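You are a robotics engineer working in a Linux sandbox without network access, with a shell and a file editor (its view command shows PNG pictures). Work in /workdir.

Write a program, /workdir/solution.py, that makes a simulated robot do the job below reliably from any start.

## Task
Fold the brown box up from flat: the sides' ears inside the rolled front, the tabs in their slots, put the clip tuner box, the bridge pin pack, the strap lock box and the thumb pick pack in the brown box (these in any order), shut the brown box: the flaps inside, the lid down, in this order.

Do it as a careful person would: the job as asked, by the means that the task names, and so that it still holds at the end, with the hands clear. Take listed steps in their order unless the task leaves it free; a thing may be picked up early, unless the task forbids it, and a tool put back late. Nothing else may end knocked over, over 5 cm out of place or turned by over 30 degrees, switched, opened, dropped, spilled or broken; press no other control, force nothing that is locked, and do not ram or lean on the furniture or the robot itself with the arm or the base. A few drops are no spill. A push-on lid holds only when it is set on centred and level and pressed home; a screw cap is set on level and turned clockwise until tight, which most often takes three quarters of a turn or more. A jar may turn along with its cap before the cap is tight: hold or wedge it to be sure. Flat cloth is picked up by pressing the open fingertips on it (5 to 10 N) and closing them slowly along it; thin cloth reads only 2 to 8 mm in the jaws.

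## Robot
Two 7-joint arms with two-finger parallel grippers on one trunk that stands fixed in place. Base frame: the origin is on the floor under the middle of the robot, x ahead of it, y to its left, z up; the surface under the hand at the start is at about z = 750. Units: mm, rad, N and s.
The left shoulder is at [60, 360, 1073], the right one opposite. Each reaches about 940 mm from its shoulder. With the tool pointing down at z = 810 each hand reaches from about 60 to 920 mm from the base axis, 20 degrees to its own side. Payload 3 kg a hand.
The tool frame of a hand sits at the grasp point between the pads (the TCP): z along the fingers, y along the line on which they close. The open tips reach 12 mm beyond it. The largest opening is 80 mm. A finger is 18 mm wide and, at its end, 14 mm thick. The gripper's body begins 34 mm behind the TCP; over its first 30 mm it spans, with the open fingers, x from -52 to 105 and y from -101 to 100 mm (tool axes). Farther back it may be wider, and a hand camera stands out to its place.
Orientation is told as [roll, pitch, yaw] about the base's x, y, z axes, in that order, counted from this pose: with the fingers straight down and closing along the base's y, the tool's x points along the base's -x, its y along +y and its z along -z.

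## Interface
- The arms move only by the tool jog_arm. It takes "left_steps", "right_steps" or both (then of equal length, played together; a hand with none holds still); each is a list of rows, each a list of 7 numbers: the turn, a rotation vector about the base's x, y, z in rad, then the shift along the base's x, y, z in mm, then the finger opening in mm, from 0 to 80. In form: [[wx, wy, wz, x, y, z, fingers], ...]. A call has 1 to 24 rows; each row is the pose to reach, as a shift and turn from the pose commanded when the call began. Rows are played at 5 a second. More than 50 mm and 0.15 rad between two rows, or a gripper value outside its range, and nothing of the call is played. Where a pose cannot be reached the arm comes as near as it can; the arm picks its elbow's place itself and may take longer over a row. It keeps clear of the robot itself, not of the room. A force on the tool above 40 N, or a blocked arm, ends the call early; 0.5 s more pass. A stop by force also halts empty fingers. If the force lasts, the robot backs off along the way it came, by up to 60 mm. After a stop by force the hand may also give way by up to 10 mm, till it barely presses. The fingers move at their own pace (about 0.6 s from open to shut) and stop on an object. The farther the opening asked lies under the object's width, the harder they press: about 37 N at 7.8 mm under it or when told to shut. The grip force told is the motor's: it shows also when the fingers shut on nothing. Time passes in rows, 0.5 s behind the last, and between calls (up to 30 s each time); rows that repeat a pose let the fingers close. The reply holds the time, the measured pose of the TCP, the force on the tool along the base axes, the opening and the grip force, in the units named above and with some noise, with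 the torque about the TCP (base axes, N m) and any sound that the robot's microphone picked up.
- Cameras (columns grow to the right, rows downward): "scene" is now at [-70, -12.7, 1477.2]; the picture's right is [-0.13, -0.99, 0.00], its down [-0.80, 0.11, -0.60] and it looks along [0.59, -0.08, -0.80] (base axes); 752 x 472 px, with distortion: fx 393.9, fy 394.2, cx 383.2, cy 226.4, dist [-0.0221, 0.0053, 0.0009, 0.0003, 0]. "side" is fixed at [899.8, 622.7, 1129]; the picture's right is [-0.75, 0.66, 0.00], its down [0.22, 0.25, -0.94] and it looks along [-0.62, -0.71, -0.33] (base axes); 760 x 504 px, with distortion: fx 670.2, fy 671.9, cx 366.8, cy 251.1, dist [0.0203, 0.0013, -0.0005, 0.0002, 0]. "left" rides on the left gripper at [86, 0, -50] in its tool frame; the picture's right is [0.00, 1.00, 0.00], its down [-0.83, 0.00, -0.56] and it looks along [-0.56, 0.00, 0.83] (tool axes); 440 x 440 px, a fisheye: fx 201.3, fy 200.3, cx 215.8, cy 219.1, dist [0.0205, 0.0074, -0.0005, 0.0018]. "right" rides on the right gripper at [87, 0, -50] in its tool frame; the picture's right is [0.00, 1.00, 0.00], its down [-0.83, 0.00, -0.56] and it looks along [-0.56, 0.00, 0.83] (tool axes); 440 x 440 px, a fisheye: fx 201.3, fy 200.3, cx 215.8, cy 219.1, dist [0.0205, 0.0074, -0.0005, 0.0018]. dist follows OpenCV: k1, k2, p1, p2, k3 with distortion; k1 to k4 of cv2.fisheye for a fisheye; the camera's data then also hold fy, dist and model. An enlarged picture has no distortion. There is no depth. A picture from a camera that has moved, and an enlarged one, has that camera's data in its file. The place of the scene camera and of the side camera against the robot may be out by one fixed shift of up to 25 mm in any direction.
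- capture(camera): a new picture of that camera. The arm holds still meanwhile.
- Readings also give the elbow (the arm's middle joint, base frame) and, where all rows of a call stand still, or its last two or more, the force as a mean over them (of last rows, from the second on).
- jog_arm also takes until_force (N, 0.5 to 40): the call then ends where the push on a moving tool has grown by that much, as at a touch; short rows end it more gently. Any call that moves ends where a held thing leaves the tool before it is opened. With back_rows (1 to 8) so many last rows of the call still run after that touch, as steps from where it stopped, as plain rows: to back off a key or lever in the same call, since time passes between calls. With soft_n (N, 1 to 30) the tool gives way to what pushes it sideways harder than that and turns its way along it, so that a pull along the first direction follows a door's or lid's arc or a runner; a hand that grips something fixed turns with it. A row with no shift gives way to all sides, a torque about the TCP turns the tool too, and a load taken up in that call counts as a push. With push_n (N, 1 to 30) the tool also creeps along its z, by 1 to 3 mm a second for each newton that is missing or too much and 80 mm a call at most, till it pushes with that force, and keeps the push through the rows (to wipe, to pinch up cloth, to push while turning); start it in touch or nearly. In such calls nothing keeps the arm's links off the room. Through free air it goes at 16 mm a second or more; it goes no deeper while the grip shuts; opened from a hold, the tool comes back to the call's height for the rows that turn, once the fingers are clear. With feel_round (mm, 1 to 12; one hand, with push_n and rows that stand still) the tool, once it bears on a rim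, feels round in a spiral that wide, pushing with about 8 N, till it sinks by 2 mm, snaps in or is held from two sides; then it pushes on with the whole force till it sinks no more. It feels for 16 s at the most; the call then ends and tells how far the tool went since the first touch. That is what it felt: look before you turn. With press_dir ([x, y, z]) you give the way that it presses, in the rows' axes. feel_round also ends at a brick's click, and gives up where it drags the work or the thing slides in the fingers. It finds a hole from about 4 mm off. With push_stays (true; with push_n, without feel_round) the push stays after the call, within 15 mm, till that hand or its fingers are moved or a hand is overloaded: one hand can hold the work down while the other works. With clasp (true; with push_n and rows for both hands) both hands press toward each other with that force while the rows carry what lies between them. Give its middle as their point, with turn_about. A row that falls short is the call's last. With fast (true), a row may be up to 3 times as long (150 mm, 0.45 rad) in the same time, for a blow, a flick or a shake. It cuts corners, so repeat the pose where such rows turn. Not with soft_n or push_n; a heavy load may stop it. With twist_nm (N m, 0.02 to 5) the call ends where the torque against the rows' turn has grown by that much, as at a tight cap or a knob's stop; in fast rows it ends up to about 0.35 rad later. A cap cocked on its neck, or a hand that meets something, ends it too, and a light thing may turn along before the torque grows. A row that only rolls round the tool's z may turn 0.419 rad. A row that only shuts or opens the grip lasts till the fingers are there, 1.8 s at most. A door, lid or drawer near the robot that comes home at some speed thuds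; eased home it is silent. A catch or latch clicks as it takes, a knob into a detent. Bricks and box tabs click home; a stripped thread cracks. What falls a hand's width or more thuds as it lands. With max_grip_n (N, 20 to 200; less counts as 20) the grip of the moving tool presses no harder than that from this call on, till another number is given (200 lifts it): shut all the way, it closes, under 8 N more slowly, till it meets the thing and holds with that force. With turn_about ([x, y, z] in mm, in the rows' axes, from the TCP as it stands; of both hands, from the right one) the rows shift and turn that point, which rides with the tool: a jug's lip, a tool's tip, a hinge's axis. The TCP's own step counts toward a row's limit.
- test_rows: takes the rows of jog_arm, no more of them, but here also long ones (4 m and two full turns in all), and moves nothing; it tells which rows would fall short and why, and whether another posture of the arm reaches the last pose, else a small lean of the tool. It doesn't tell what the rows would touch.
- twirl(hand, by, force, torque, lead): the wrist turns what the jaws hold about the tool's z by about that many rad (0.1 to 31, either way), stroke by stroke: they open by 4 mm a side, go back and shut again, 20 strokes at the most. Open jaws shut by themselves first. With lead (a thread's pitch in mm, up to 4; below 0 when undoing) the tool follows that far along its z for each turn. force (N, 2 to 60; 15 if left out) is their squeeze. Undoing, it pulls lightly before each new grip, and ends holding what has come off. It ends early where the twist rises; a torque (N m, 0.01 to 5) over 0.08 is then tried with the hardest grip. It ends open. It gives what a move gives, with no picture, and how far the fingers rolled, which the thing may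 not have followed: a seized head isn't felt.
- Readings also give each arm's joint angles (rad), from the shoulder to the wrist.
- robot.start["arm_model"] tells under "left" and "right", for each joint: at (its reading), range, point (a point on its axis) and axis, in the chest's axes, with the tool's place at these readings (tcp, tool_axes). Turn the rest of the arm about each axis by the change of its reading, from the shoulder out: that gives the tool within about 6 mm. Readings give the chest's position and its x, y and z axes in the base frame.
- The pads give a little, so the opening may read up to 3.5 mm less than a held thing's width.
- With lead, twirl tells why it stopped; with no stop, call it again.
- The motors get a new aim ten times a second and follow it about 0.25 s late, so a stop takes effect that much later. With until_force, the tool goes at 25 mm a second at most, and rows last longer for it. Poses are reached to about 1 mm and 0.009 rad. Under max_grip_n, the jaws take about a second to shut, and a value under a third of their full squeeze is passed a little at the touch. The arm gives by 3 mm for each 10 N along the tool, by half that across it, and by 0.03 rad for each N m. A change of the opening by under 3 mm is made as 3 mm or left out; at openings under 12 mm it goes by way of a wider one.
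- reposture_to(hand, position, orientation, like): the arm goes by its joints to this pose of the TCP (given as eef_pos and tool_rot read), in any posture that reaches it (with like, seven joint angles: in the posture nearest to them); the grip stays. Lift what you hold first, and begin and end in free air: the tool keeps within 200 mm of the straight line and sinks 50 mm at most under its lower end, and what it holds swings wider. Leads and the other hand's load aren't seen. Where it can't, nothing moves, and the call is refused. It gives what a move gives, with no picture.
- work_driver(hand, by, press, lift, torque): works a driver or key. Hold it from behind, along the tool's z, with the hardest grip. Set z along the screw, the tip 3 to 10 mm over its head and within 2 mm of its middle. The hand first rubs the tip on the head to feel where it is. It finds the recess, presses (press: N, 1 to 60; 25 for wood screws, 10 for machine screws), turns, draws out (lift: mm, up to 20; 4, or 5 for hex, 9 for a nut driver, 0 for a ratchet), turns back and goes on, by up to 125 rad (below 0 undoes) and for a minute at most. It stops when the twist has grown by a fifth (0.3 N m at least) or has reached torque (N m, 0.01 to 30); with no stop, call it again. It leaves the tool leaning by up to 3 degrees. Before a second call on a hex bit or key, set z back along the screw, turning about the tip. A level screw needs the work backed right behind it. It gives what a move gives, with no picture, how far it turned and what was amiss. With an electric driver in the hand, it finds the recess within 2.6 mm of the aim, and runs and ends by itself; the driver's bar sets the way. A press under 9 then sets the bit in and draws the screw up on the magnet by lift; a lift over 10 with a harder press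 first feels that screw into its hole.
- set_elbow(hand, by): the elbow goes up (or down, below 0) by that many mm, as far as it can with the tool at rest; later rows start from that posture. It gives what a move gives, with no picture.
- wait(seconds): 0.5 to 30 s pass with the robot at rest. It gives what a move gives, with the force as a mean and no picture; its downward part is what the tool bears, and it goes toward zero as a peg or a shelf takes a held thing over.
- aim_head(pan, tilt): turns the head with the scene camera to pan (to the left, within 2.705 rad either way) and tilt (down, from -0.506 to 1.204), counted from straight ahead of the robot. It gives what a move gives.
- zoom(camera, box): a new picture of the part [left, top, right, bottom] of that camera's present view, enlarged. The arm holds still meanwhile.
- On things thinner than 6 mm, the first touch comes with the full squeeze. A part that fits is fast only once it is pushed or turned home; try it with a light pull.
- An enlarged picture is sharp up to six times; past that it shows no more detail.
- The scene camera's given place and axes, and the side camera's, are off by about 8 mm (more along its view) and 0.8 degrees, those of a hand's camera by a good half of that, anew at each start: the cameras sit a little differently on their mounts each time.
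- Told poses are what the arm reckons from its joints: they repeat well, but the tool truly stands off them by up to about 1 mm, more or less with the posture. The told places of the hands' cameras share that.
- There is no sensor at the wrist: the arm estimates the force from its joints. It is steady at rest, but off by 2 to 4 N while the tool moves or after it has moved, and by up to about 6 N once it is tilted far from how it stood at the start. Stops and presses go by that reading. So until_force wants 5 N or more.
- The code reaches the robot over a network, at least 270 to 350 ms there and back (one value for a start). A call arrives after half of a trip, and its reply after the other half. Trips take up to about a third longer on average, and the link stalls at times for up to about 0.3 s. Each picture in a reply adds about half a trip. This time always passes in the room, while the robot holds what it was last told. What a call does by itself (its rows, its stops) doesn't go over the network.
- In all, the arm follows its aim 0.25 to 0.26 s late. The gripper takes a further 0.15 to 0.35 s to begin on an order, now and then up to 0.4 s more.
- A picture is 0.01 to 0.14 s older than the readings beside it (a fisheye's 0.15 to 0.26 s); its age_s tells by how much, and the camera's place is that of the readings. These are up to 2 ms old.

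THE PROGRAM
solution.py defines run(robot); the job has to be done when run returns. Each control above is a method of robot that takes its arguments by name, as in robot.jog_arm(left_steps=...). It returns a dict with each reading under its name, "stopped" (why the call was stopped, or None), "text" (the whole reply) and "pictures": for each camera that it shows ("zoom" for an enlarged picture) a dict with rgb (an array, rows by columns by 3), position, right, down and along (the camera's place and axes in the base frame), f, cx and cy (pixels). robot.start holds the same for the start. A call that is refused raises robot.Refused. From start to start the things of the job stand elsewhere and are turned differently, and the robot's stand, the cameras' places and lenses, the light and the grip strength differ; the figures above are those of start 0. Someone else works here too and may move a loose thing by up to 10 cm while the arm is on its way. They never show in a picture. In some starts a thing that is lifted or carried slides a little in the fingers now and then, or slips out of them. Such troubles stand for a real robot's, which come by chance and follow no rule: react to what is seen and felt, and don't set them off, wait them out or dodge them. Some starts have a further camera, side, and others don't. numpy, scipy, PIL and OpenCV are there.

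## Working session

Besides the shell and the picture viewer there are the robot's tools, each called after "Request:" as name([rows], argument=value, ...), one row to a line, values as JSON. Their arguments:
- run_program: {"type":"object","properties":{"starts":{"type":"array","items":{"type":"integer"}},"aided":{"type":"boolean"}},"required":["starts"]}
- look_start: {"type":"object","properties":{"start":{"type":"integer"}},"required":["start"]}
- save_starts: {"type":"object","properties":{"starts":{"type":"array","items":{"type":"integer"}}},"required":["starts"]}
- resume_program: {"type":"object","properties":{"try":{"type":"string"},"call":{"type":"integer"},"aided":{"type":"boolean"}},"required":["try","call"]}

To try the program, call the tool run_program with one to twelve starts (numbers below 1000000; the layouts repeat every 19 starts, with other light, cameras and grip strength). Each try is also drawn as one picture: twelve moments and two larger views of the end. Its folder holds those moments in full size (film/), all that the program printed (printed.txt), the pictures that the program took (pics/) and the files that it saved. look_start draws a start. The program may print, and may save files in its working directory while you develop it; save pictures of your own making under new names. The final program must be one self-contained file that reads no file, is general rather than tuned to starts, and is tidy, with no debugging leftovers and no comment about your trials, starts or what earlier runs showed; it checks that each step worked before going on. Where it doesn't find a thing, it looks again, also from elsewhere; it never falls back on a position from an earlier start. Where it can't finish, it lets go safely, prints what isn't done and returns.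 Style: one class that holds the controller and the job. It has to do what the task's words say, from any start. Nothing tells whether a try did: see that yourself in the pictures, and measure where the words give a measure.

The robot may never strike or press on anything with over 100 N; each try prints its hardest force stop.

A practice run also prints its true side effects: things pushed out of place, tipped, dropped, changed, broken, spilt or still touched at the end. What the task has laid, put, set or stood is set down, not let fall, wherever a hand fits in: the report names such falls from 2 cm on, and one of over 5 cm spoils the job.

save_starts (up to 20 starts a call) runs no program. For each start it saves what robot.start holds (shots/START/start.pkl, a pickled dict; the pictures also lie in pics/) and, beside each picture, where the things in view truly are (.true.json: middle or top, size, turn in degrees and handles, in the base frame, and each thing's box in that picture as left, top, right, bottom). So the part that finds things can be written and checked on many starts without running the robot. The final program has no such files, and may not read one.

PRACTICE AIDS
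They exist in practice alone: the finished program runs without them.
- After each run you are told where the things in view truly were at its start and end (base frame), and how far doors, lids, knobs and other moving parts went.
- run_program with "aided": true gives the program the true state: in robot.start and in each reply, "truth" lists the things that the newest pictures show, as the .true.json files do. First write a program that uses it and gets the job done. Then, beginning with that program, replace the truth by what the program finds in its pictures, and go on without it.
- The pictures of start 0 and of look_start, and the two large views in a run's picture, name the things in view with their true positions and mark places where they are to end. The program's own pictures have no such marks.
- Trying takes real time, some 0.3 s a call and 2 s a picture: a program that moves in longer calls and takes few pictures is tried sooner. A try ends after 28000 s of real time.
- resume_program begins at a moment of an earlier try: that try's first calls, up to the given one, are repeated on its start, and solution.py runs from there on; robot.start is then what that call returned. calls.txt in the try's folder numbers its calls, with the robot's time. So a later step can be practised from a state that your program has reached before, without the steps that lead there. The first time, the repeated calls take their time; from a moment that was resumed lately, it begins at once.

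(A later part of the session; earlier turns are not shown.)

```bash
cd /workdir/fin; sed -n 330,680p job.py
```

```text
        z = self.skim({hand: partial(finger, hand, 8) for hand in HANDS})
        self.move({hand: [finger(hand, 8, z[hand] + 1), finger(hand, 8, z[hand])] for hand in HANDS})
        paths = {hand: [in_base(frame, finger(hand, 0, z[hand])) for frame in frames] for hand in HANDS}
        count = 1 + int(max(np.linalg.norm(path[1][0] - path[2][0]) for path in paths.values()) / 10)
        self.play({hand: self.rows(hand, path[:1], 6, 1) + [
            (a[0] + (b[0] - a[0]) * k, b[1], 0) for a, b in zip(path, path[1:]) for k in np.arange(1, count + 1) / count]
            for hand, path in paths.items()})
        self.box.update(frames[-1])
        self.move({hand: [finger(hand, 6, z[hand] + 3), finger(hand, 6, 40)] for hand in HANDS}, 30)

    def push_along(self, shift):
        """Slides the blank lengthwise with two fingertips on its end."""
        hand, fingers = RIGHT if shift > 0 else LEFT, partial(behind_blank, shift)
        z = self.skim({hand: partial(fingers, 8)})[hand]
        self.move({hand: [fingers(8, z + 1), fingers(8, z), fingers(-abs(shift), z), fingers(6 - abs(shift), z + 3)]}, 10)
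        self.box.update(frame_at(self.box, 0, shift))

    def push_back(self):
        """Pushes the blank away from the edge by its raised near side."""
        self.clear_way()
        side = partial(against, (-SIDE_X, 70, HALF), NEAR, self.box['near side'], SIDE_D, 25, 80, 14)
        shift = place_in(self.box, self.work)[0]
        self.travel({RIGHT: [waypoint(RIGHT, self.box, side(-12)), shifted(side(-12), z=50)]})
        self.move({RIGHT: [side(-12)]}, 25)
        self.move({RIGHT: [side(0), shifted(side(0), shift), shifted(side(0), shift - 26)]}, 12)
        self.box.update(frame_at(self.box, shift, 0))

    # ------------------------------------------------------------ folding

    def hook_near_side(self):
        """Folds the overhanging near side up from below while the left hand pins the floor."""
        def hook(angle, bite=3.5):
            return against((-SIDE_X, y, HALF), NEAR, angle, SIDE_D, 25, 0, bite=bite, floor=-50)

        y = np.clip(-40 - self.box['y'], -40, 60)
        pin = partial(tips, 10, min(y + 30, 50), FAR, 16, 80)
        self.enter(pin(45), shifted(hook(0, -10), z=60))
        self.move({LEFT: pressing(pin), RIGHT: [shifted(hook(0, -10), z=25), hook(0, -10)]}, 25)
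        self.move({RIGHT: [hook(0, -3), hook(0, 1)] + [hook(angle) for angle in (4, *arc(13, 88), 88)]}, 28)
        self.move({RIGHT: [hook(angle, 0) for angle in (75, 60, 45)] + [hook(38, -14)]})

    def tilt(self, g, hinge_x, pin_y, opening, lean, top, y):
        """Starts a crease: pins a far (g = 1) or near panel and tilts the blank up by its other side."""
        def hook(angle, bite=2, give=10):
            c, s = cos_sin(angle)
            hinge = g * (hinge_x - (SIDE_X + hinge_x) * c), y, HALF + (SIDE_X + hinge_x) * s
            return against(hinge, out, side + angle + give, SIDE_D, 25 + .35 * angle, 0, 40, bite, flip=g < 0)

        out, side = (NEAR, self.box['near side']) if g > 0 else (FAR, self.box['far side'])
        pin = partial(tips, g * (hinge_x + 13), pin_y, 180 - out, lean, opening)
        self.enter(pin(70), shifted(hook(0, -28, 0), z=60))
        self.move({LEFT: pressing(pin), RIGHT: [shifted(hook(0, -26, 0), z=10), hook(0, -10, 0)]}, 25)
        self.move({RIGHT: [hook(0, 0, 6), hook(0, 3, 22), hook(3, 3, 18)]
                   + [hook(angle) for angle in (*arc(8, top, 8), top)]}, 30)
        self.move({RIGHT: [hook(angle, 0, 3) for angle in arc(top - 10, 15, 10)] + [hook(10, -15, 0), hook(0, -26, 0)]}, 45)
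        self.move({LEFT: [pin(17)]}, 6)

    def fold(self, g, kind, y, opening, top, from_home=True):
        """Folds the far (g = 1) or near side or wing to an angle while the other hand pins the blank."""
        def hook(angle, bite=3.5):
            lean = np.interp(angle, (70, 125), (14, 20) if g > 0 else (18, 21))
            return against((g * hinge_x, y + g * stagger, HALF), out, angle, depth, lean, opening,
                           np.interp(angle, (100, 150), (12, 7)), bite)

        hand, other, out, name = (LEFT, RIGHT, FAR, 'far ' + kind) if g > 0 else (RIGHT, LEFT, NEAR, 'near ' + kind)
        hinge_x, depth, spread, clear = (SIDE_X, SIDE_D, 80, 70) if kind == 'side' else (WING_X, WING_D, 60, 62)
        stagger, hold = (23, 6) if top > 120 else (0, 1)
        pin_x = -12 if g > 0 else 22 if kind == 'side' else 26
        pin = partial(tips, pin_x, y - g * stagger, 180 - out, 17 + g, spread)
        first, rest = self.box[name], .52 * top - 4
        hover = {hand: shifted(hook(first, -14), z=clear - 7), other: pin(clear)}
        if from_home:
            self.enter(**hover)
        else:
            self.travel({key: [pose] for key, pose in hover.items()})
        self.move({other: pressing(pin), hand: [shifted(hook(first, -14), z=10), hook(first, -12)]}, 25)
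        self.move({hand: [hook(first, -3), hook(first, 1)] + [hook(angle) for angle in arc(first + 6, top)]
                   + [hook(top)] * hold}, 28)
        self.move({hand: [hook(angle, 0) for angle in arc(top - 14, rest, 17)] + [hook(rest - 4, -12)]})
        free = hook(rest - 4, -14)
        self.move({hand: [shifted(free, z=max(10, clear + 14 - free[0][2]))], other: [pin(clear)]})
        if kind == 'side' and top > 120:
            self.box.update({ear: -28 for ear, panel in PANELS.items() if panel[0] == name})

    def fold_pair(self, kind, y, opening):
        """Overfolds both sides or both wings, so that they spring back to upright."""
        todo = [g for g, name in ((-1, 'near '), (1, 'far ')) if self.box[name + kind] < 74]
        for g in todo:
            self.fold(g, kind, y, opening, 158, g == todo[0])

    def fold_ears(self, f):
        """Overfolds the front (f = -1) or back ears inward while the other hand holds the box."""
        def finger(g, angle, up=0, gap=0):
            c, s = cos_sin(angle)
            x, y = (vec(g * SIDE_X, f * EAR_Y) + 42 * vec(-g * s, f * c)
                    + (HALF + gap + 15.3 * abs(c) + 8.5 * abs(s)) * vec(g * c, f * s))
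            return tips(x, y, out, lean, 0, z + up)

        hand, out, lean, z = (RIGHT, FRONT, 14, 18) if f < 0 else (LEFT, BACK, 22, 23)
        pin = partial(tips, 0, 120, FAR, 0, 80)
        if f < 0:
            self.travel({RIGHT: [finger(1, -45, 70, 8)], LEFT: [pin(120), pin(62)]})
            self.move({LEFT: pressing(pin), RIGHT: [finger(1, -45, 20, 8), finger(1, -45, 0, 8)]}, 25)
        else:
            self.grip(RIGHT, FRONT_GRIP, 34, {LEFT: [finger(1, -45, 45, 8)]})
        for g in (1, -1):
            self.move({hand: [finger(g, -45, 45, 8)] * (g < 0) + [finger(g, -45, 0, 8)]
                       + [finger(g, angle) for angle in [*arc(-45, 160, 20)] + [160] * 5 + [135, 110, 90]]
                       + [finger(g, 80, 10, 3), finger(g, 80, 45, 3)]}, 32)
        if f > 0:
            self.release(RIGHT, 30)

    def grip(self, hand, pose, opening, others):
        """Takes hold of a wall from above, while the other hand travels."""
        self.travel({hand: [opened(shifted(pose, z=50), opening)], **others})
        self.move({hand: [opened(pose, opening)]}, 25)
        self.move({hand: [pose] * 2})
        if not 1.2 < self.width(hand) < 14:
            raise RuntimeError('the wall is not between the fingers')

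    def release(self, hand, opening):
        free = opened(self.aim(hand), opening)
        self.move({hand: [free, free, shifted(free, z=50)]})

    def tilt_over_front(self):
        """Starts the front's crease: pins the front and tilts the blank up by a wing."""
        def lifted(angle):
            return hinged(hinged(wing, BACK_Y, min(1, angle / 20)), FRONT_Y, angle)

        wing, pin = (vec(WING_X, 270, 27), facing(BACK, 24), 0), partial(tips, 0, -122, FRONT, 20, 40)
        self.grip(LEFT, wing, 30, {RIGHT: [pin(60)]})
        self.move({RIGHT: pressing(pin)}, 25)
        self.move({LEFT: [lifted(angle) for angle in [3, *arc(8, 49, 6)] + [49] * 12 + [*arc(43, 17, 6)]]}, 48)
        self.move({RIGHT: [pin(z) for z in (3, 30, 70)], LEFT: [lifted(angle) for angle in (17, 17, 12, 7, 2, 0)]})
        self.release(LEFT, 30)

    def roll_front(self):
        """Folds the front up over the ears, rolls it inward and presses its tabs into their slots."""
        def outer(angle, bite=4):
            return against((0, FRONT_Y, HALF), FRONT, angle, 105.3, np.interp(angle, (50, 90), (25, 20)), 0, bite=bite)

        def upper(angle, bite=3):
            return against((0, -88.5, 51.3), FRONT, angle, 52, np.interp(angle, (110, 170), (20, 10)), 0,
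                           np.interp(angle, (140, 190), (13, 8)), bite)

        def astride(y, z, lean):
            return at((0, y, z), tool(0, lean, FRONT), (0, -22, 12), 44)

        side, first = (vec(69.5, 45, 37), facing(BACK, 20), 0), self.box['front']
        if self.box.get('top', 0) < 25:
            self.grip(LEFT, side, 44, {RIGHT: [shifted(outer(first, -14), z=30)]})
            self.move({RIGHT: [outer(first, bite) for bite in (-14, -3, 1)] + [outer(angle) for angle in arc(first + 5, 92, 9)]
                       + [upper(angle) for angle in [*arc(110, 200)] + [200] * 6]}, 28)
            self.move({RIGHT: [upper(angle, 0) for angle in (170, 140, 115)] + [outer(85, 0), outer(70, 0), outer(60, -10),
                                                                                 shifted(outer(60, -10), y=-25, z=20)]})
            self.travel({RIGHT: [astride(-195, 95, 20)]})
        else:
            self.grip(LEFT, side, 44, {RIGHT: [astride(-195, 95, 20)]})
        self.move({RIGHT: [astride(*pose) for pose in ((-195, 50, 25), (-150, 55, 25), (-115, 48, 25), (-102, 41, 25),
                                                       (-94, 35, 23), (-93.5, 31, 14), (-93.5, 28, 7))]}, 22)
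        free = opened(side, 30)
        self.move({LEFT: [free, free, shifted(free, z=45), shifted(free, y=90, z=80)]})
        self.latch()

    def latch(self):
        """Squeezes the rolled front flat and presses on it until the tabs click."""
        def fingers(z, opening):
            return vec(0, -71.5, z + 12), tool(), opening

        self.move({RIGHT: [fingers(29, 44), fingers(29, 27), fingers(29, 27), fingers(12, 27)]}, 8)
        self.box.update(frame_at(self.box, 0, 16.8))
        self.clicks = 0
        for _ in range(3):
            for _ in range(5):
                self.move({RIGHT: [fingers(12, 0)] * 3})
                if self.width(RIGHT) < 10.5:
                    break
                self.move({RIGHT: [fingers(12, min(80, self.width(RIGHT) + 6))] * 2})
            self.move({RIGHT: [fingers(z, 0) for z in (6, 6, 9)] + [fingers(z, 15) for z in (9, 9, 3, 0, 0, 12)]}, 3)
            if self.clicks > 1:
                break
        self.release(RIGHT, 24)

    def fold_flap(self):
        """Pitches the box until the left hand can take the flat flap, then overfolds the flap."""
        def pitched(pose, angle):
            return shifted(hinged(pose, -93, angle, 0), z=.6 * angle)

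        ready, shares = pitched(flap_grip(50, 50), 30), np.arange(1, 9) / 8
        self.grip(RIGHT, FRONT_GRIP, 34, {LEFT: [(vec(0, 330, 330), tool(0, 30, BACK), 50), ready]})
        self.move({RIGHT: [pitched(FRONT_GRIP, angle) for angle in arc(0, 30, 7)]})
        self.move({LEFT: [pitched(flap_grip(50), 30)]}, 25)
        self.move({LEFT: [pitched(flap_grip(), 30)] * 2})
        self.move({RIGHT: [pitched(FRONT_GRIP, 30 - 30 * k) for k in shares],
                   LEFT: [pitched(on_flap(flap_grip(), 70 * k, 8 * k), 30 - 30 * k) for k in shares]}, 48)
        free = opened(FRONT_GRIP, 30)
        self.move({RIGHT: [free, free, shifted(free, z=70), shifted(free, y=-80, z=100)]})
        self.move({LEFT: [on_flap(flap_grip(), angle, 8) for angle in [*arc(70, 120, 7)] + [120] * 10 + [*arc(120, 62, 7)]]
                   + [on_flap(flap_grip(20, back), 62, 8) for back in (0, 0, 60)]})

    # ------------------------------------------------------------ the goods

    def packed(self, name):
        if name not in self.goods:
            return False
        x, y, _ = to_frame(self.box, good_corners(name, self.goods[name])).T
        return abs(x).max() < 63 and -78 < y.min() and y.max() < 85

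    def hand_for(self, good):
        return RIGHT if place_in(self.box, good)[1] < 80 else LEFT

    def pick(self, name):
        """Looks at one of the goods from close by and takes it up; gives the hand and its grip."""
        good = self.goods.pop(name)
        hand = self.hand_for(good)
        lean = needed_lean(hand, good)
        grip = grip_frame(name, good, outward_yaw(hand, good) if lean else 45 if hand == RIGHT else -45, lean)
        aside = in_base(self.box, roomy(RIGHT, self.box, shifted(home(RIGHT, self.box), y=-90)))
        self.travel({RIGHT: [in_frame(grip, aside)], hand: [over_good(grip, 61, 80)]}, grip)
        if not self.spot(name, [self.view(hand)], (good['x'], good['y']), 130):
            raise RuntimeError(f'the {name} does not lie where it was seen')
        if np.hypot(*place_in(good, self.goods[name])[:2]) > 25:
            raise RuntimeError(f'the {name} has moved')
        grip = grip_frame(name, self.goods.pop(name), grip['yaw'], lean)
        self.move({hand: [over_good(grip, 26, grip['across'] + 14)] * 2}, frame=grip)
        if not self.lower(hand, grip, 0, grip['across'] + 14, 4):
            raise RuntimeError('a finger came down on something')
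        self.move({hand: [over_good(grip, 0, 0)] * 3}, frame=grip)
        if abs(self.width(hand) - grip['across'] + 1) > 5:
            raise RuntimeError(f'the {name} is not between the fingers')
        self.move({hand: [over_good(grip, 61, 0)]}, frame=grip)
        return hand, grip

    def lower(self, hand, grip, z, opening, slack):
        """Goes down over a grip frame until a touch; tells whether the hand came within slack of height z."""
        for _ in range(2):
            self.move({hand: [over_good(grip, z, opening)]}, 5, grip, until_force=8)
            if self.height(hand) < over_good(grip, z, 0)[0][2] - 12 + slack:
                return True
        return False

    def carry(self, name, target, floor=0):
        """Sets one of the goods down at a frame, or back where it was if something is in the way."""
        hand, origin = self.pick(name)
        for grip, z in (({**origin, **target}, floor), (origin, 0)):
            self.travel({hand: [over_good(grip, 61, 0)]}, grip)
            if self.width(hand) < 20:
                raise RuntimeError(f'the {name} slipped out')
            if self.lower(hand, grip, z - 3, 0, 12):
                break
            self.move({hand: [over_good(grip, 61, 0)]}, frame=grip)
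        else:
            raise RuntimeError(f'the {name} cannot be set down')
        self.release(hand, grip['across'] + 6)
        self.goods[name] = frame_at(grip, 0, 0, 90 * (grip['across'] == GOODS[name][0][0]))
        return hand

    def put_in(self, name):
        """Sets one of the goods into its place in the box, by way of a better spot if it lies awkwardly."""
        if name not in self.goods:
            self.find(name)
        good = self.goods[name]
        if needed_lean(self.hand_for(good), good):
            self.carry(name, self.free_spot(good, swept(with_room(self.box))))
            return
        hand = self.carry(name, frame_at(self.box, *GOODS[name][3]), 2 * HALF)
        self.travel({hand: [(vec(60, 0, 150), tool(), 80)]})
        view = self.view(hand)
        for inside in [other for other in GOODS if self.packed(other)]:
            del self.goods[inside]
            self.spot(inside, [view], (self.box['x'], self.box['y']), 80)

    def clear_way(self):
        """Sets aside the goods that lie where the blank or the fingers have to go."""
        for _ in range(6):
            for name in GOODS:
                self.spot(name, self.views)
            way = self.way()
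            blocking = [name for name, good in self.goods.items() if meets(way, good, *vec(*GOODS[name][0][:2]) + 10)]
            if not blocking:
                return
            name = max(blocking, key=partial(finger_room, self.goods))
            self.carry(name, self.free_spot(self.goods[name], way))
            self.go_home()
            self.look({})

    def free_spot(self, good, way):
        """A patch of bare bench near one of the goods that is off the blank's way and no harder to reach."""
        hand = self.hand_for(good)
        lean = needed_lean(hand, good)
        spots = [frame_at(self.edge, x, y) for x in range(50, 300, 15) for y in range(-600, 750, 15)]
        spots = [{**spot, 'yaw': outward_yaw(hand, spot)} if needed_lean(hand, spot) else spot for spot in spots
                 if min(0, lean) <= needed_lean(hand, spot) <= max(0, lean) and self.hand_for(spot) == hand]
        for spot in sorted(spots, key=lambda spot: np.hypot(*place_in(good, spot)[:2])
                           + 500 * (not 330 < reach_to(hand, spot) < 745)):
            if not meets(way, spot, 84, 84) and self.bare(grid(spot, np.arange(-40, 41, 4), np.arange(-52, 53, 4))):
                return spot
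        raise RuntimeError('there is no free room on the bench')

    def bare(self, points):
        return max(sample(view['wood'], project(view, points)).mean() for view in self.views) > .97

    # ------------------------------------------------------------ the lid

    def lid_angle(self):
        return self.box.get('back', 0) + self.box.get('lid', 0)

    def raise_lid(self):
        """Swings the lid up by its flap, far enough for it to stay off the bench."""
        def held(lid, opening=0, back=0):
            return on_flap(flap_grip(opening, back + 4), 72 - .55 * lid, lid)

        self.grip(RIGHT, SIDE_GRIP, 30, {LEFT: [held(0, 30, 50)]})
        self.move({LEFT: [held(0, 30)]}, 20)
        self.move({LEFT: [held(0)] * 2})
        self.move({LEFT: [held(lid) for lid in [*arc(6, 60, 6)] + [60] * 4 + [*arc(54, 24, 6)]]
                   + [held(24, 24, back) for back in (0, 0, 60)]})
        self.release(RIGHT, 30)

    def close_lid(self):
        """Swings the lid over with the left hand and presses it down while the right tucks the flap in."""
        def behind(angle, bite=2):
            return against(on_lid(angle, 0), BACK, angle, FLAP_Y - LID_Y, 25, 0, np.interp(angle, (60, 110), (18, 35)), bite)

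        def on_top(angle, lean, distance=71):
            out = HALF + max(0, 15.3 * cos_sin(180 - angle - lean)[1])
            return at(on_lid(angle, distance, out), tool(0, lean, BACK), (0, -40, 12), 80)

        def in_front(y, z, lean):
            return at((0, y, z), facing(FRONT, lean), (-8.8, 0, 12), 0)

        first, free = min(self.lid_angle(), 110), opened(SIDE_GRIP, 30)
        self.grip(RIGHT, SIDE_GRIP, 30, {LEFT: [shifted(behind(first, -25), z=70)]})
        self.move({LEFT: [behind(first, -25)] + [behind(angle) for angle in arc(first, 120, 9)]})
        self.travel({LEFT: [opened(on_top(118, 30, 125), 0)]})
        self.move({LEFT: [on_top(118, 30, 125)] * 2})
        self.move({LEFT: [on_top(120, 33, 100), on_top(126, 33, 78), on_top(135, 33)]}, 20)
        self.move({RIGHT: [free, free, shifted(free, y=-45, z=45), in_front(-125, 72, 10)]}, 35)
        self.move({LEFT: [on_top(147, 30), on_top(158, 25)]}, 10)
        self.move({RIGHT: [in_front(-100, 66, 12), in_front(-88, 60, 15), in_front(-77, 57, 17)]}, 8)
        self.move({LEFT: [on_top(165, 24), on_top(170, 24)]}, 5)
        self.move({RIGHT: [in_front(-100, 62, 17), in_front(-140, 110, 17)]}, 25)
        self.move({LEFT: [on_top(175, 14), on_top(180, 6), on_top(181.5, 4), on_top(181.5, 4)]}, 4)
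        self.move({LEFT: [shifted(on_top(180, 4), z=z) for z in (5, 80)]}, 25)


def run(robot):
    BoxPacker(robot).run()
```

```bash
cd /workdir/fin; cat see.py
```

```text
# ---------------------------------------------------------------- the model of the box

def border(outline, step):
    """Points along an outline, each with the direction of its edge and the panel's normal."""
    corners = np.array([(x, y, HALF) for x, y in outline])
    rows = []
    for a, b in zip(corners, np.roll(corners, -1, 0)):
        length = np.linalg.norm(b - a)
        count = max(1, round(length / step))
        rows += [(a + (b - a) * (i + .5) / count, (b - a) / length, UP) for i in range(count)]
    return np.array(rows)


def polygon(outline):
    """An outline with extra corners, so that it bends with a fisheye's picture."""
    corners = np.array([(x, y, HALF) for x, y in outline])
    return np.concatenate([np.linspace(a, b, 1 + int(np.linalg.norm(b - a) / 25), endpoint=False)
                           for a, b in zip(corners, np.roll(corners, -1, 0))])


BORDERS = {name: border(panel[3], 6) for name, panel in PANELS.items()}
POLYGONS = {name: polygon(panel[3]) for name, panel in PANELS.items()}


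def panel_frames(box):
    """For each panel the turn and shift that take it from flat to its place in the base frame.

    A box is a dict of x, y, yaw and the angles of the panels that are folded.
    """
    frames = {None: (rz(box['yaw']), vec(box['x'], box['y'], BENCH_Z))}
    for name, (parent, point, axis, _) in PANELS.items():
        turn = rot(np.radians(box.get(name, 0)) * vec(*axis, 0))
        axes, shift = frames[parent]
        point = vec(*point, HALF)
        frames[name] = axes @ turn, shift + axes @ (point - turn @ point)
    return frames


def box_borders(box):
    """Places, edge directions and normals of the border points of all panels."""
    frames = panel_frames(box)
    rows = np.concatenate([points @ frames[name][0].T + (frames[name][1], (0, 0, 0), (0, 0, 0))
                           for name, points in BORDERS.items()])
    return np.moveaxis(rows, 1, 0)


def box_polygons(box):
    frames = panel_frames(box)
    return [points @ frames[name][0].T + frames[name][1] for name, points in POLYGONS.items()]


def to_base(frame, points):
    return np.asarray(points, float) @ rz(frame['yaw']).T + (frame['x'], frame['y'], BENCH_Z)


def to_frame(frame, points):
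    return (np.asarray(points, float) - (frame['x'], frame['y'], BENCH_Z)) @ rz(frame['yaw'])


def rectangle(x0, x1, y0, y1, z=0):
    return vec((x0, y0, z), (x1, y0, z), (x1, y1, z), (x0, y1, z))


def good_corners(name, place, z=0):
    length, width, _ = GOODS[name][0]
    return to_base(place, rectangle(-length / 2, length / 2, -width / 2, width / 2, z))


# ---------------------------------------------------------------- pictures

def project(view, points):
    """Pixels at which a picture shows points of the base frame."""
    x, y, z = np.moveaxis((points - view['position']) @ view['axes'], -1, 0)
    if view.get('model') == 'fisheye':
        r = np.hypot(x, y) + 1e-9
        t = np.arctan2(r, z)
        k = t * np.polyval([*view['dist'][::-1], 1], t * t) / r
        u, v = x * k, y * k
    else:
        u, v = x / np.maximum(z, 1), y / np.maximum(z, 1)
        if view.get('model') == 'radial':
            k1, k2, p1, p2, k3 = view['dist']
            r2 = np.minimum(u * u + v * v, 4)
            k = 1 + r2 * (k1 + r2 * (k2 + r2 * k3))
            u, v = (u * k + 2 * p1 * u * v + p2 * (r2 + 2 * u * u),
                    v * k + p1 * (r2 + 2 * v * v) + 2 * p2 * u * v)
    return np.stack([view['cx'] + view['f'] * u, view['cy'] + view.get('fy', view['f']) * v], -1)


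def sample(image, pixels):
    values = cv2.remap(image, pixels.reshape(len(pixels), -1, 2).astype(np.float32), None, cv2.INTER_LINEAR)
    return values.reshape(pixels.shape[:-1] + image.shape[2:])


def paint(shape, polygons):
    mask = np.zeros(shape[:2], np.uint8)
    for corners in polygons:
        cv2.fillPoly(mask, [np.clip(corners * 16, -1e5, 1e5).round().astype(np.int32)], 1, shift=4)
    return mask.astype(np.float32)


def chroma(rgb):
    """Log ratios red/green and green/blue, which shade leaves nearly unchanged."""
    logs = np.log(rgb + 3)
    return logs[..., :2] - logs[..., 1:]


def likeness(colours, colour, limit=.25):
    return np.clip(1.2 * (1 - np.linalg.norm(colours - colour, axis=-1) / limit), 0, 1).astype(np.float32)


def commonest(colours, guess, radius):
    """The middle of the cluster of colours next to the guess."""
    for limit in (radius, radius * .7, radius * .5):
        near = colours[np.linalg.norm(colours - guess, axis=1) < limit]
        if len(near) > 100:
            guess = np.median(near, 0)
    return vec(*guess)


def make_view(camera, picture, card=None):
    """A picture with its camera, and maps of where it shows board, bench or something else."""
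    view = {key: picture[key] for key in ('f', 'fy', 'cx', 'cy', 'model', 'dist') if key in picture}
    rgb = cv2.GaussianBlur(picture['rgb'].astype(np.float32), (0, 0), .7)
    rows, columns = np.indices(rgb.shape[:2])
    seen = np.ones(rgb.shape[:2], bool)
    if camera in HANDS:
        seen = ((np.hypot(columns - view['cx'], rows - view['cy']) < .475 * len(rgb))
                & (rows < view['cy'] + .65 * view['f']))
    colours, lit = chroma(rgb), seen & (rgb.max(2) > 30)
    some = colours[::2, ::2][lit[::2, ::2]]
    if card is None:
        card = commonest(some, commonest(some, WOOD, .2) + CARD_FROM_WOOD, .09)
    wood = card - CARD_FROM_WOOD
    tones = np.vstack([np.linspace(card, wood, 6), np.linspace(wood + (.05, 0), wood + GLARE_FROM_WOOD, 5)])
    gaps = np.array([np.hypot(*np.moveaxis(colours - tone, -1, 0)) for tone in tones])
    other = np.clip(gaps.min(0) / .12 - .75, 0, 1)
    view.update(camera=camera, position=vec(*picture['position']), rgb=rgb, colour=card,
                axes=np.array([picture['right'], picture['down'], picture['along']], float).T,
                card=likeness(colours, card) * lit, wood=((1 - other) * (gaps.argmin(0) > 2) * lit).astype(np.float32),
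                other=(other * seen).astype(np.float32), seen=seen.astype(np.float32))
    return view


def corrected(view, error):
    """The view with its camera shifted and turned in its own axes."""
    return {**view, 'position': view['position'] + view['axes'] @ error[:3],
            'axes': view['axes'] @ rot(np.radians(error[3:]))}


def board_map(view):
    """Positive where a view shows board, negative where it surely does not."""
    return np.where(view['card'] > .5, view['card'], -view['wood'] - view['other'] / 4)


def grid(frame, xs, ys, z=0):
    """Points of a level plane in the base frame; rows go along the frame's y, columns along its x."""
    x, y = np.meshgrid(xs, ys)
    return to_base(frame, np.stack([x, y, np.full(x.shape, z)], -1))


def box_mask(view, box):
    return paint(view['seen'].shape, [project(view, points) for points in box_polygons(box)])


def search_box(views, box, reach, turn, step=5):
    """The place, within reach and turn of the given one, at which the box covers most board."""
    ticks = np.arange(-reach - 380, reach + 381, step)
    ground = grid(box, ticks, ticks)
    best = -np.inf, box
    maps = [sample(board_map(view), project(view, ground)) for view in views]
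    for yaw in np.arange(-turn, turn + 1, 3):
        score = 0
        for view, board in zip(views, maps):
            shadows = [points + (points - view['position']) * ((points[:, 2:] - BENCH_Z) / (view['position'][2] - points[:, 2:]))
                       for points in box_polygons({**box, 'yaw': box['yaw'] + yaw})]
            size = 2 * (380 // step) + 1
            shape = paint((size, size), [to_frame(box, points)[:, :2] / step + size // 2 for points in shadows])
            score = score + cv2.matchTemplate(board, 2 * shape - cv2.dilate(shape, np.ones((7, 7))), cv2.TM_CCORR)
        _, top, _, (column, row) = cv2.minMaxLoc(score)
        if top > best[0]:
            x, y, _ = to_base(box, (column * step - reach, row * step - reach, 0))
            best = top, {**box, 'x': x, 'y': y, 'yaw': box['yaw'] + yaw}
    return best[1]


def likeliest(views, box, changes):
    """The box with that change by which it covers most board and least bench; earlier ones go first."""
    maps = [board_map(view) for view in views]
    scores = [sum(np.sum(box_mask(view, {**box, **change}) * board) for view, board in zip(views, maps)) - 3 * i
              for i, change in enumerate(changes)]
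    return {**box, **changes[np.argmax(scores)]}


def match_edges(view, box, reach):
    """Pairs the box's outline with edges between board and bench within reach mm of it."""
    place, along, normal = box_borders(box)
    mask, pixels = box_mask(view, box), project(view, place)
    tangent = project(view, place + along) - pixels
    across = tangent[:, ::-1] * (1, -1) / (np.linalg.norm(tangent, axis=1, keepdims=True) + 1e-9)
    ahead, behind = sample(mask, pixels + 2.5 * across), sample(mask, pixels - 2.5 * across)
    across *= np.where(ahead < behind, 1, -1)[:, None]
    face = HALF * np.sign(np.sum((project(view, place + normal) - pixels) * across, 1, keepdims=True))
    pixels = project(view, place + face * normal)
    span = np.clip(reach * view['f'] / np.linalg.norm(place - view['position'], axis=1), 1.5, 25)[:, None]
    steps = np.arange(-np.ceil(span.max()) - 3, np.ceil(span.max()) + 3.1, .5)
    lines = pixels[:, None] + steps[:, None] * across[:, None]
    drop = cv2.filter2D(sample(view['card'], lines), -1, vec(.5, 1, 1, 1, .5, 0, -.5, -1, -1, -1, -.5)[None] / 4)
    best = np.argmax(drop * (1 - .3 * np.abs(steps) / span) * (np.abs(steps) <= span), 1)
    low, peak, high = (drop[np.arange(len(best)), np.clip(best + k, 0, len(steps) - 1)] for k in (-1, 0, 1))
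    offset = steps[best] + np.clip(.25 * (high - low) / np.maximum(2 * peak - low - high, 1e-3), -.5, .5)
    edges = pixels + offset[:, None] * across
    outline = (np.minimum(ahead, behind) < .05) & (np.maximum(ahead, behind) > .9)
    plain = np.minimum(*[sample(view['card'] + view['wood'], pixels + k * across) for k in (3, -3)]) > .6
    found = np.flatnonzero(outline & (peak > .3) & (sample(view['wood'], edges + 3 * across) > .6))
    return found, face[found], edges[found], across[found], np.sum(outline & plain)


def fit_box(views, box, names, cameras=(), reaches=(14, 9, 6, 4, 3, 3)):
    """Fits the named values of the box, and corrections of the named cameras, to the views.

    Gives the box, the corrections and the share of the visible outline that agrees.
    """
    def unpack(values):
        errors = dict(zip(cameras, values[len(names):].reshape(-1, 6)))
        return ({**box, **dict(zip(names, values))}, errors,
                [corrected(view, errors.get(view['camera'], np.zeros(6))) for view in views])

    def misses(values):
        guess, _, seen = unpack(values)
        place, _, normal = box_borders(guess)
        return np.concatenate([np.sum((project(view, place[i] + face * normal[i]) - edges) * across, 1)
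                               for view, (i, face, edges, across, _) in zip(seen, matches)])

    start = values = np.concatenate([[box.get(name, 0) for name in names], np.zeros(6 * len(cameras))])
    prior = np.concatenate([np.full(len(names), 15), *[CAMERA_ERROR[name] for name in cameras]]) ** -2.
    for reach in reaches:
        guess, _, seen = unpack(values)
        matches = [match_edges(view, guess, reach) for view in seen]
        miss, step = misses(values), np.zeros(len(values))
        slopes = np.array([misses(values + unit / 10) - miss for unit in np.eye(len(values))]).T * 10
        for scale in (reach / 2, reach / 3, reach / 4, reach / 4):
            weighted = slopes.T / (2 + 2 * ((miss + slopes @ step) / scale) ** 2) ** 2
            step = -np.linalg.solve(weighted @ slopes + np.diag(prior), weighted @ miss + prior * (values - start))
        values = values + step
    agreeing = np.sum(np.abs(miss + slopes @ step) < 1.5)
    return *unpack(values)[:2], agreeing / max(60, sum(match[4] for match in matches))


def find_edge(views, box):
    """The bench's front edge: a frame on it, beside the box, with x pointing into the bench."""
    def scan(frame, yaws, xs):
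        found = []
        for yaw in yaws:
            turned = {**frame, 'yaw': frame['yaw'] + yaw}
            points, rise = grid(turned, xs, np.arange(-280, 600, 8)), 0
            for view in views:
                pixels = project(view, points)
                wood, known = sample(view['wood'], pixels), sample(view['seen'] - view['card'], pixels) > .5
                gap = round(3 / (xs[1] - xs[0])) + 1
                rise = rise + np.sum((wood[:, gap:] - wood[:, :-gap]) * known[:, gap:] * known[:, :-gap], 0)
            rise = np.convolve(rise, (1, 1, 1), 'same')
            x, y, _ = to_base(turned, ((xs[rise.argmax()] + xs[rise.argmax() + gap]) / 2, 0, 0))
            found.append((rise.max(), {**turned, 'x': x, 'y': y}))
        return max(found, key=lambda pair: pair[0])

    _, edge = scan(box, np.arange(-45, 46), np.arange(-400, 40, 4))
    return scan(edge, np.arange(-1.5, 1.6, .25), np.arange(-14, 15))


def off_colour(tints, name, palest, deepest):
    """How far colours against white are from the shades of one of the goods."""
    colour = vec(*GOODS[name][1])
    return np.linalg.norm(tints - np.clip(tints @ colour / (colour @ colour), palest, deepest)[..., None] * colour, axis=-1)


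def find_good(view, name, around, reach, step=2.5, turns=range(0, 180, 6)):
    """The best match for one of the goods lying within reach of a point: its score and its place."""
    height = GOODS[name][0][2]
    frame, half = {'x': around[0], 'y': around[1], 'yaw': 0}, round(62 / step)
    ticks = np.arange(-half - round(reach / step), half + round(reach / step) + 1) * step
    pixels = project(view, grid(frame, ticks, ticks, height))
    other, seen, rgb = (sample(view[key], pixels) for key in ('other', 'seen', 'rgb'))
    white = view['colour'] + WHITE_FROM_CARD
    other = other * np.clip(2 - off_colour(chroma(rgb) - white, name, 0, 4) / .25, 0, 1).astype(np.float32)
    other = cv2.morphologyEx(other, cv2.MORPH_CLOSE, np.ones((round(6 / step) | 1,) * 2))
    mean = cv2.blur(rgb, (round(30 / step) | 1,) * 2)[half:-half, half:-half]
    off = {key: off_colour(chroma(mean) - white, key, .55, 1.2) for key in GOODS}
    doubt = 3 * np.maximum(off[name] - .12, 0) + 5 * (off[name] - np.min([*off.values()], 0)) + (mean.max(2) < 45)
    sight = view['position'] - to_base(frame, (0, 0, 0))
    foot = np.clip(sight[:2] * height / sight[2], -18, 18)
    best = -np.inf, None
    for yaw in turns:
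        top = (good_corners(name, {'x': 0, 'y': 0, 'yaw': yaw})[:, :2]).astype(np.float32)
        hull = cv2.convexHull(np.vstack([top, top + foot.astype(np.float32)]))[:, 0]
        shape = cv2.resize(paint((8 * half + 4,) * 2, [hull * 4 / step + 4 * half + 1.5]), None, fx=.25, fy=.25,
                           interpolation=cv2.INTER_AREA)
        ring = cv2.dilate(shape, np.ones((2 * round(7 / step) + 1,) * 2)) - shape
        rim = shape - cv2.erode(shape, np.ones((2 * round(7 / step) + 1,) * 2))
        kernel = (rim / rim.sum() + shape / shape.sum()) / 2 - ring / ring.sum()
        _, score, _, (column, row) = cv2.minMaxLoc(cv2.matchTemplate(other + (1 - seen) / 2, kernel, cv2.TM_CCORR) - doubt)
        if score > best[0]:
            best = score, {'x': around[0] + ticks[half + column], 'y': around[1] + ticks[half + row], 'yaw': yaw}
    if step > 1:
        return find_good(view, name, (best[1]['x'], best[1]['y']), 14, 1, best[1]['yaw'] + np.arange(-12, 13, 1.5))
    return best
```

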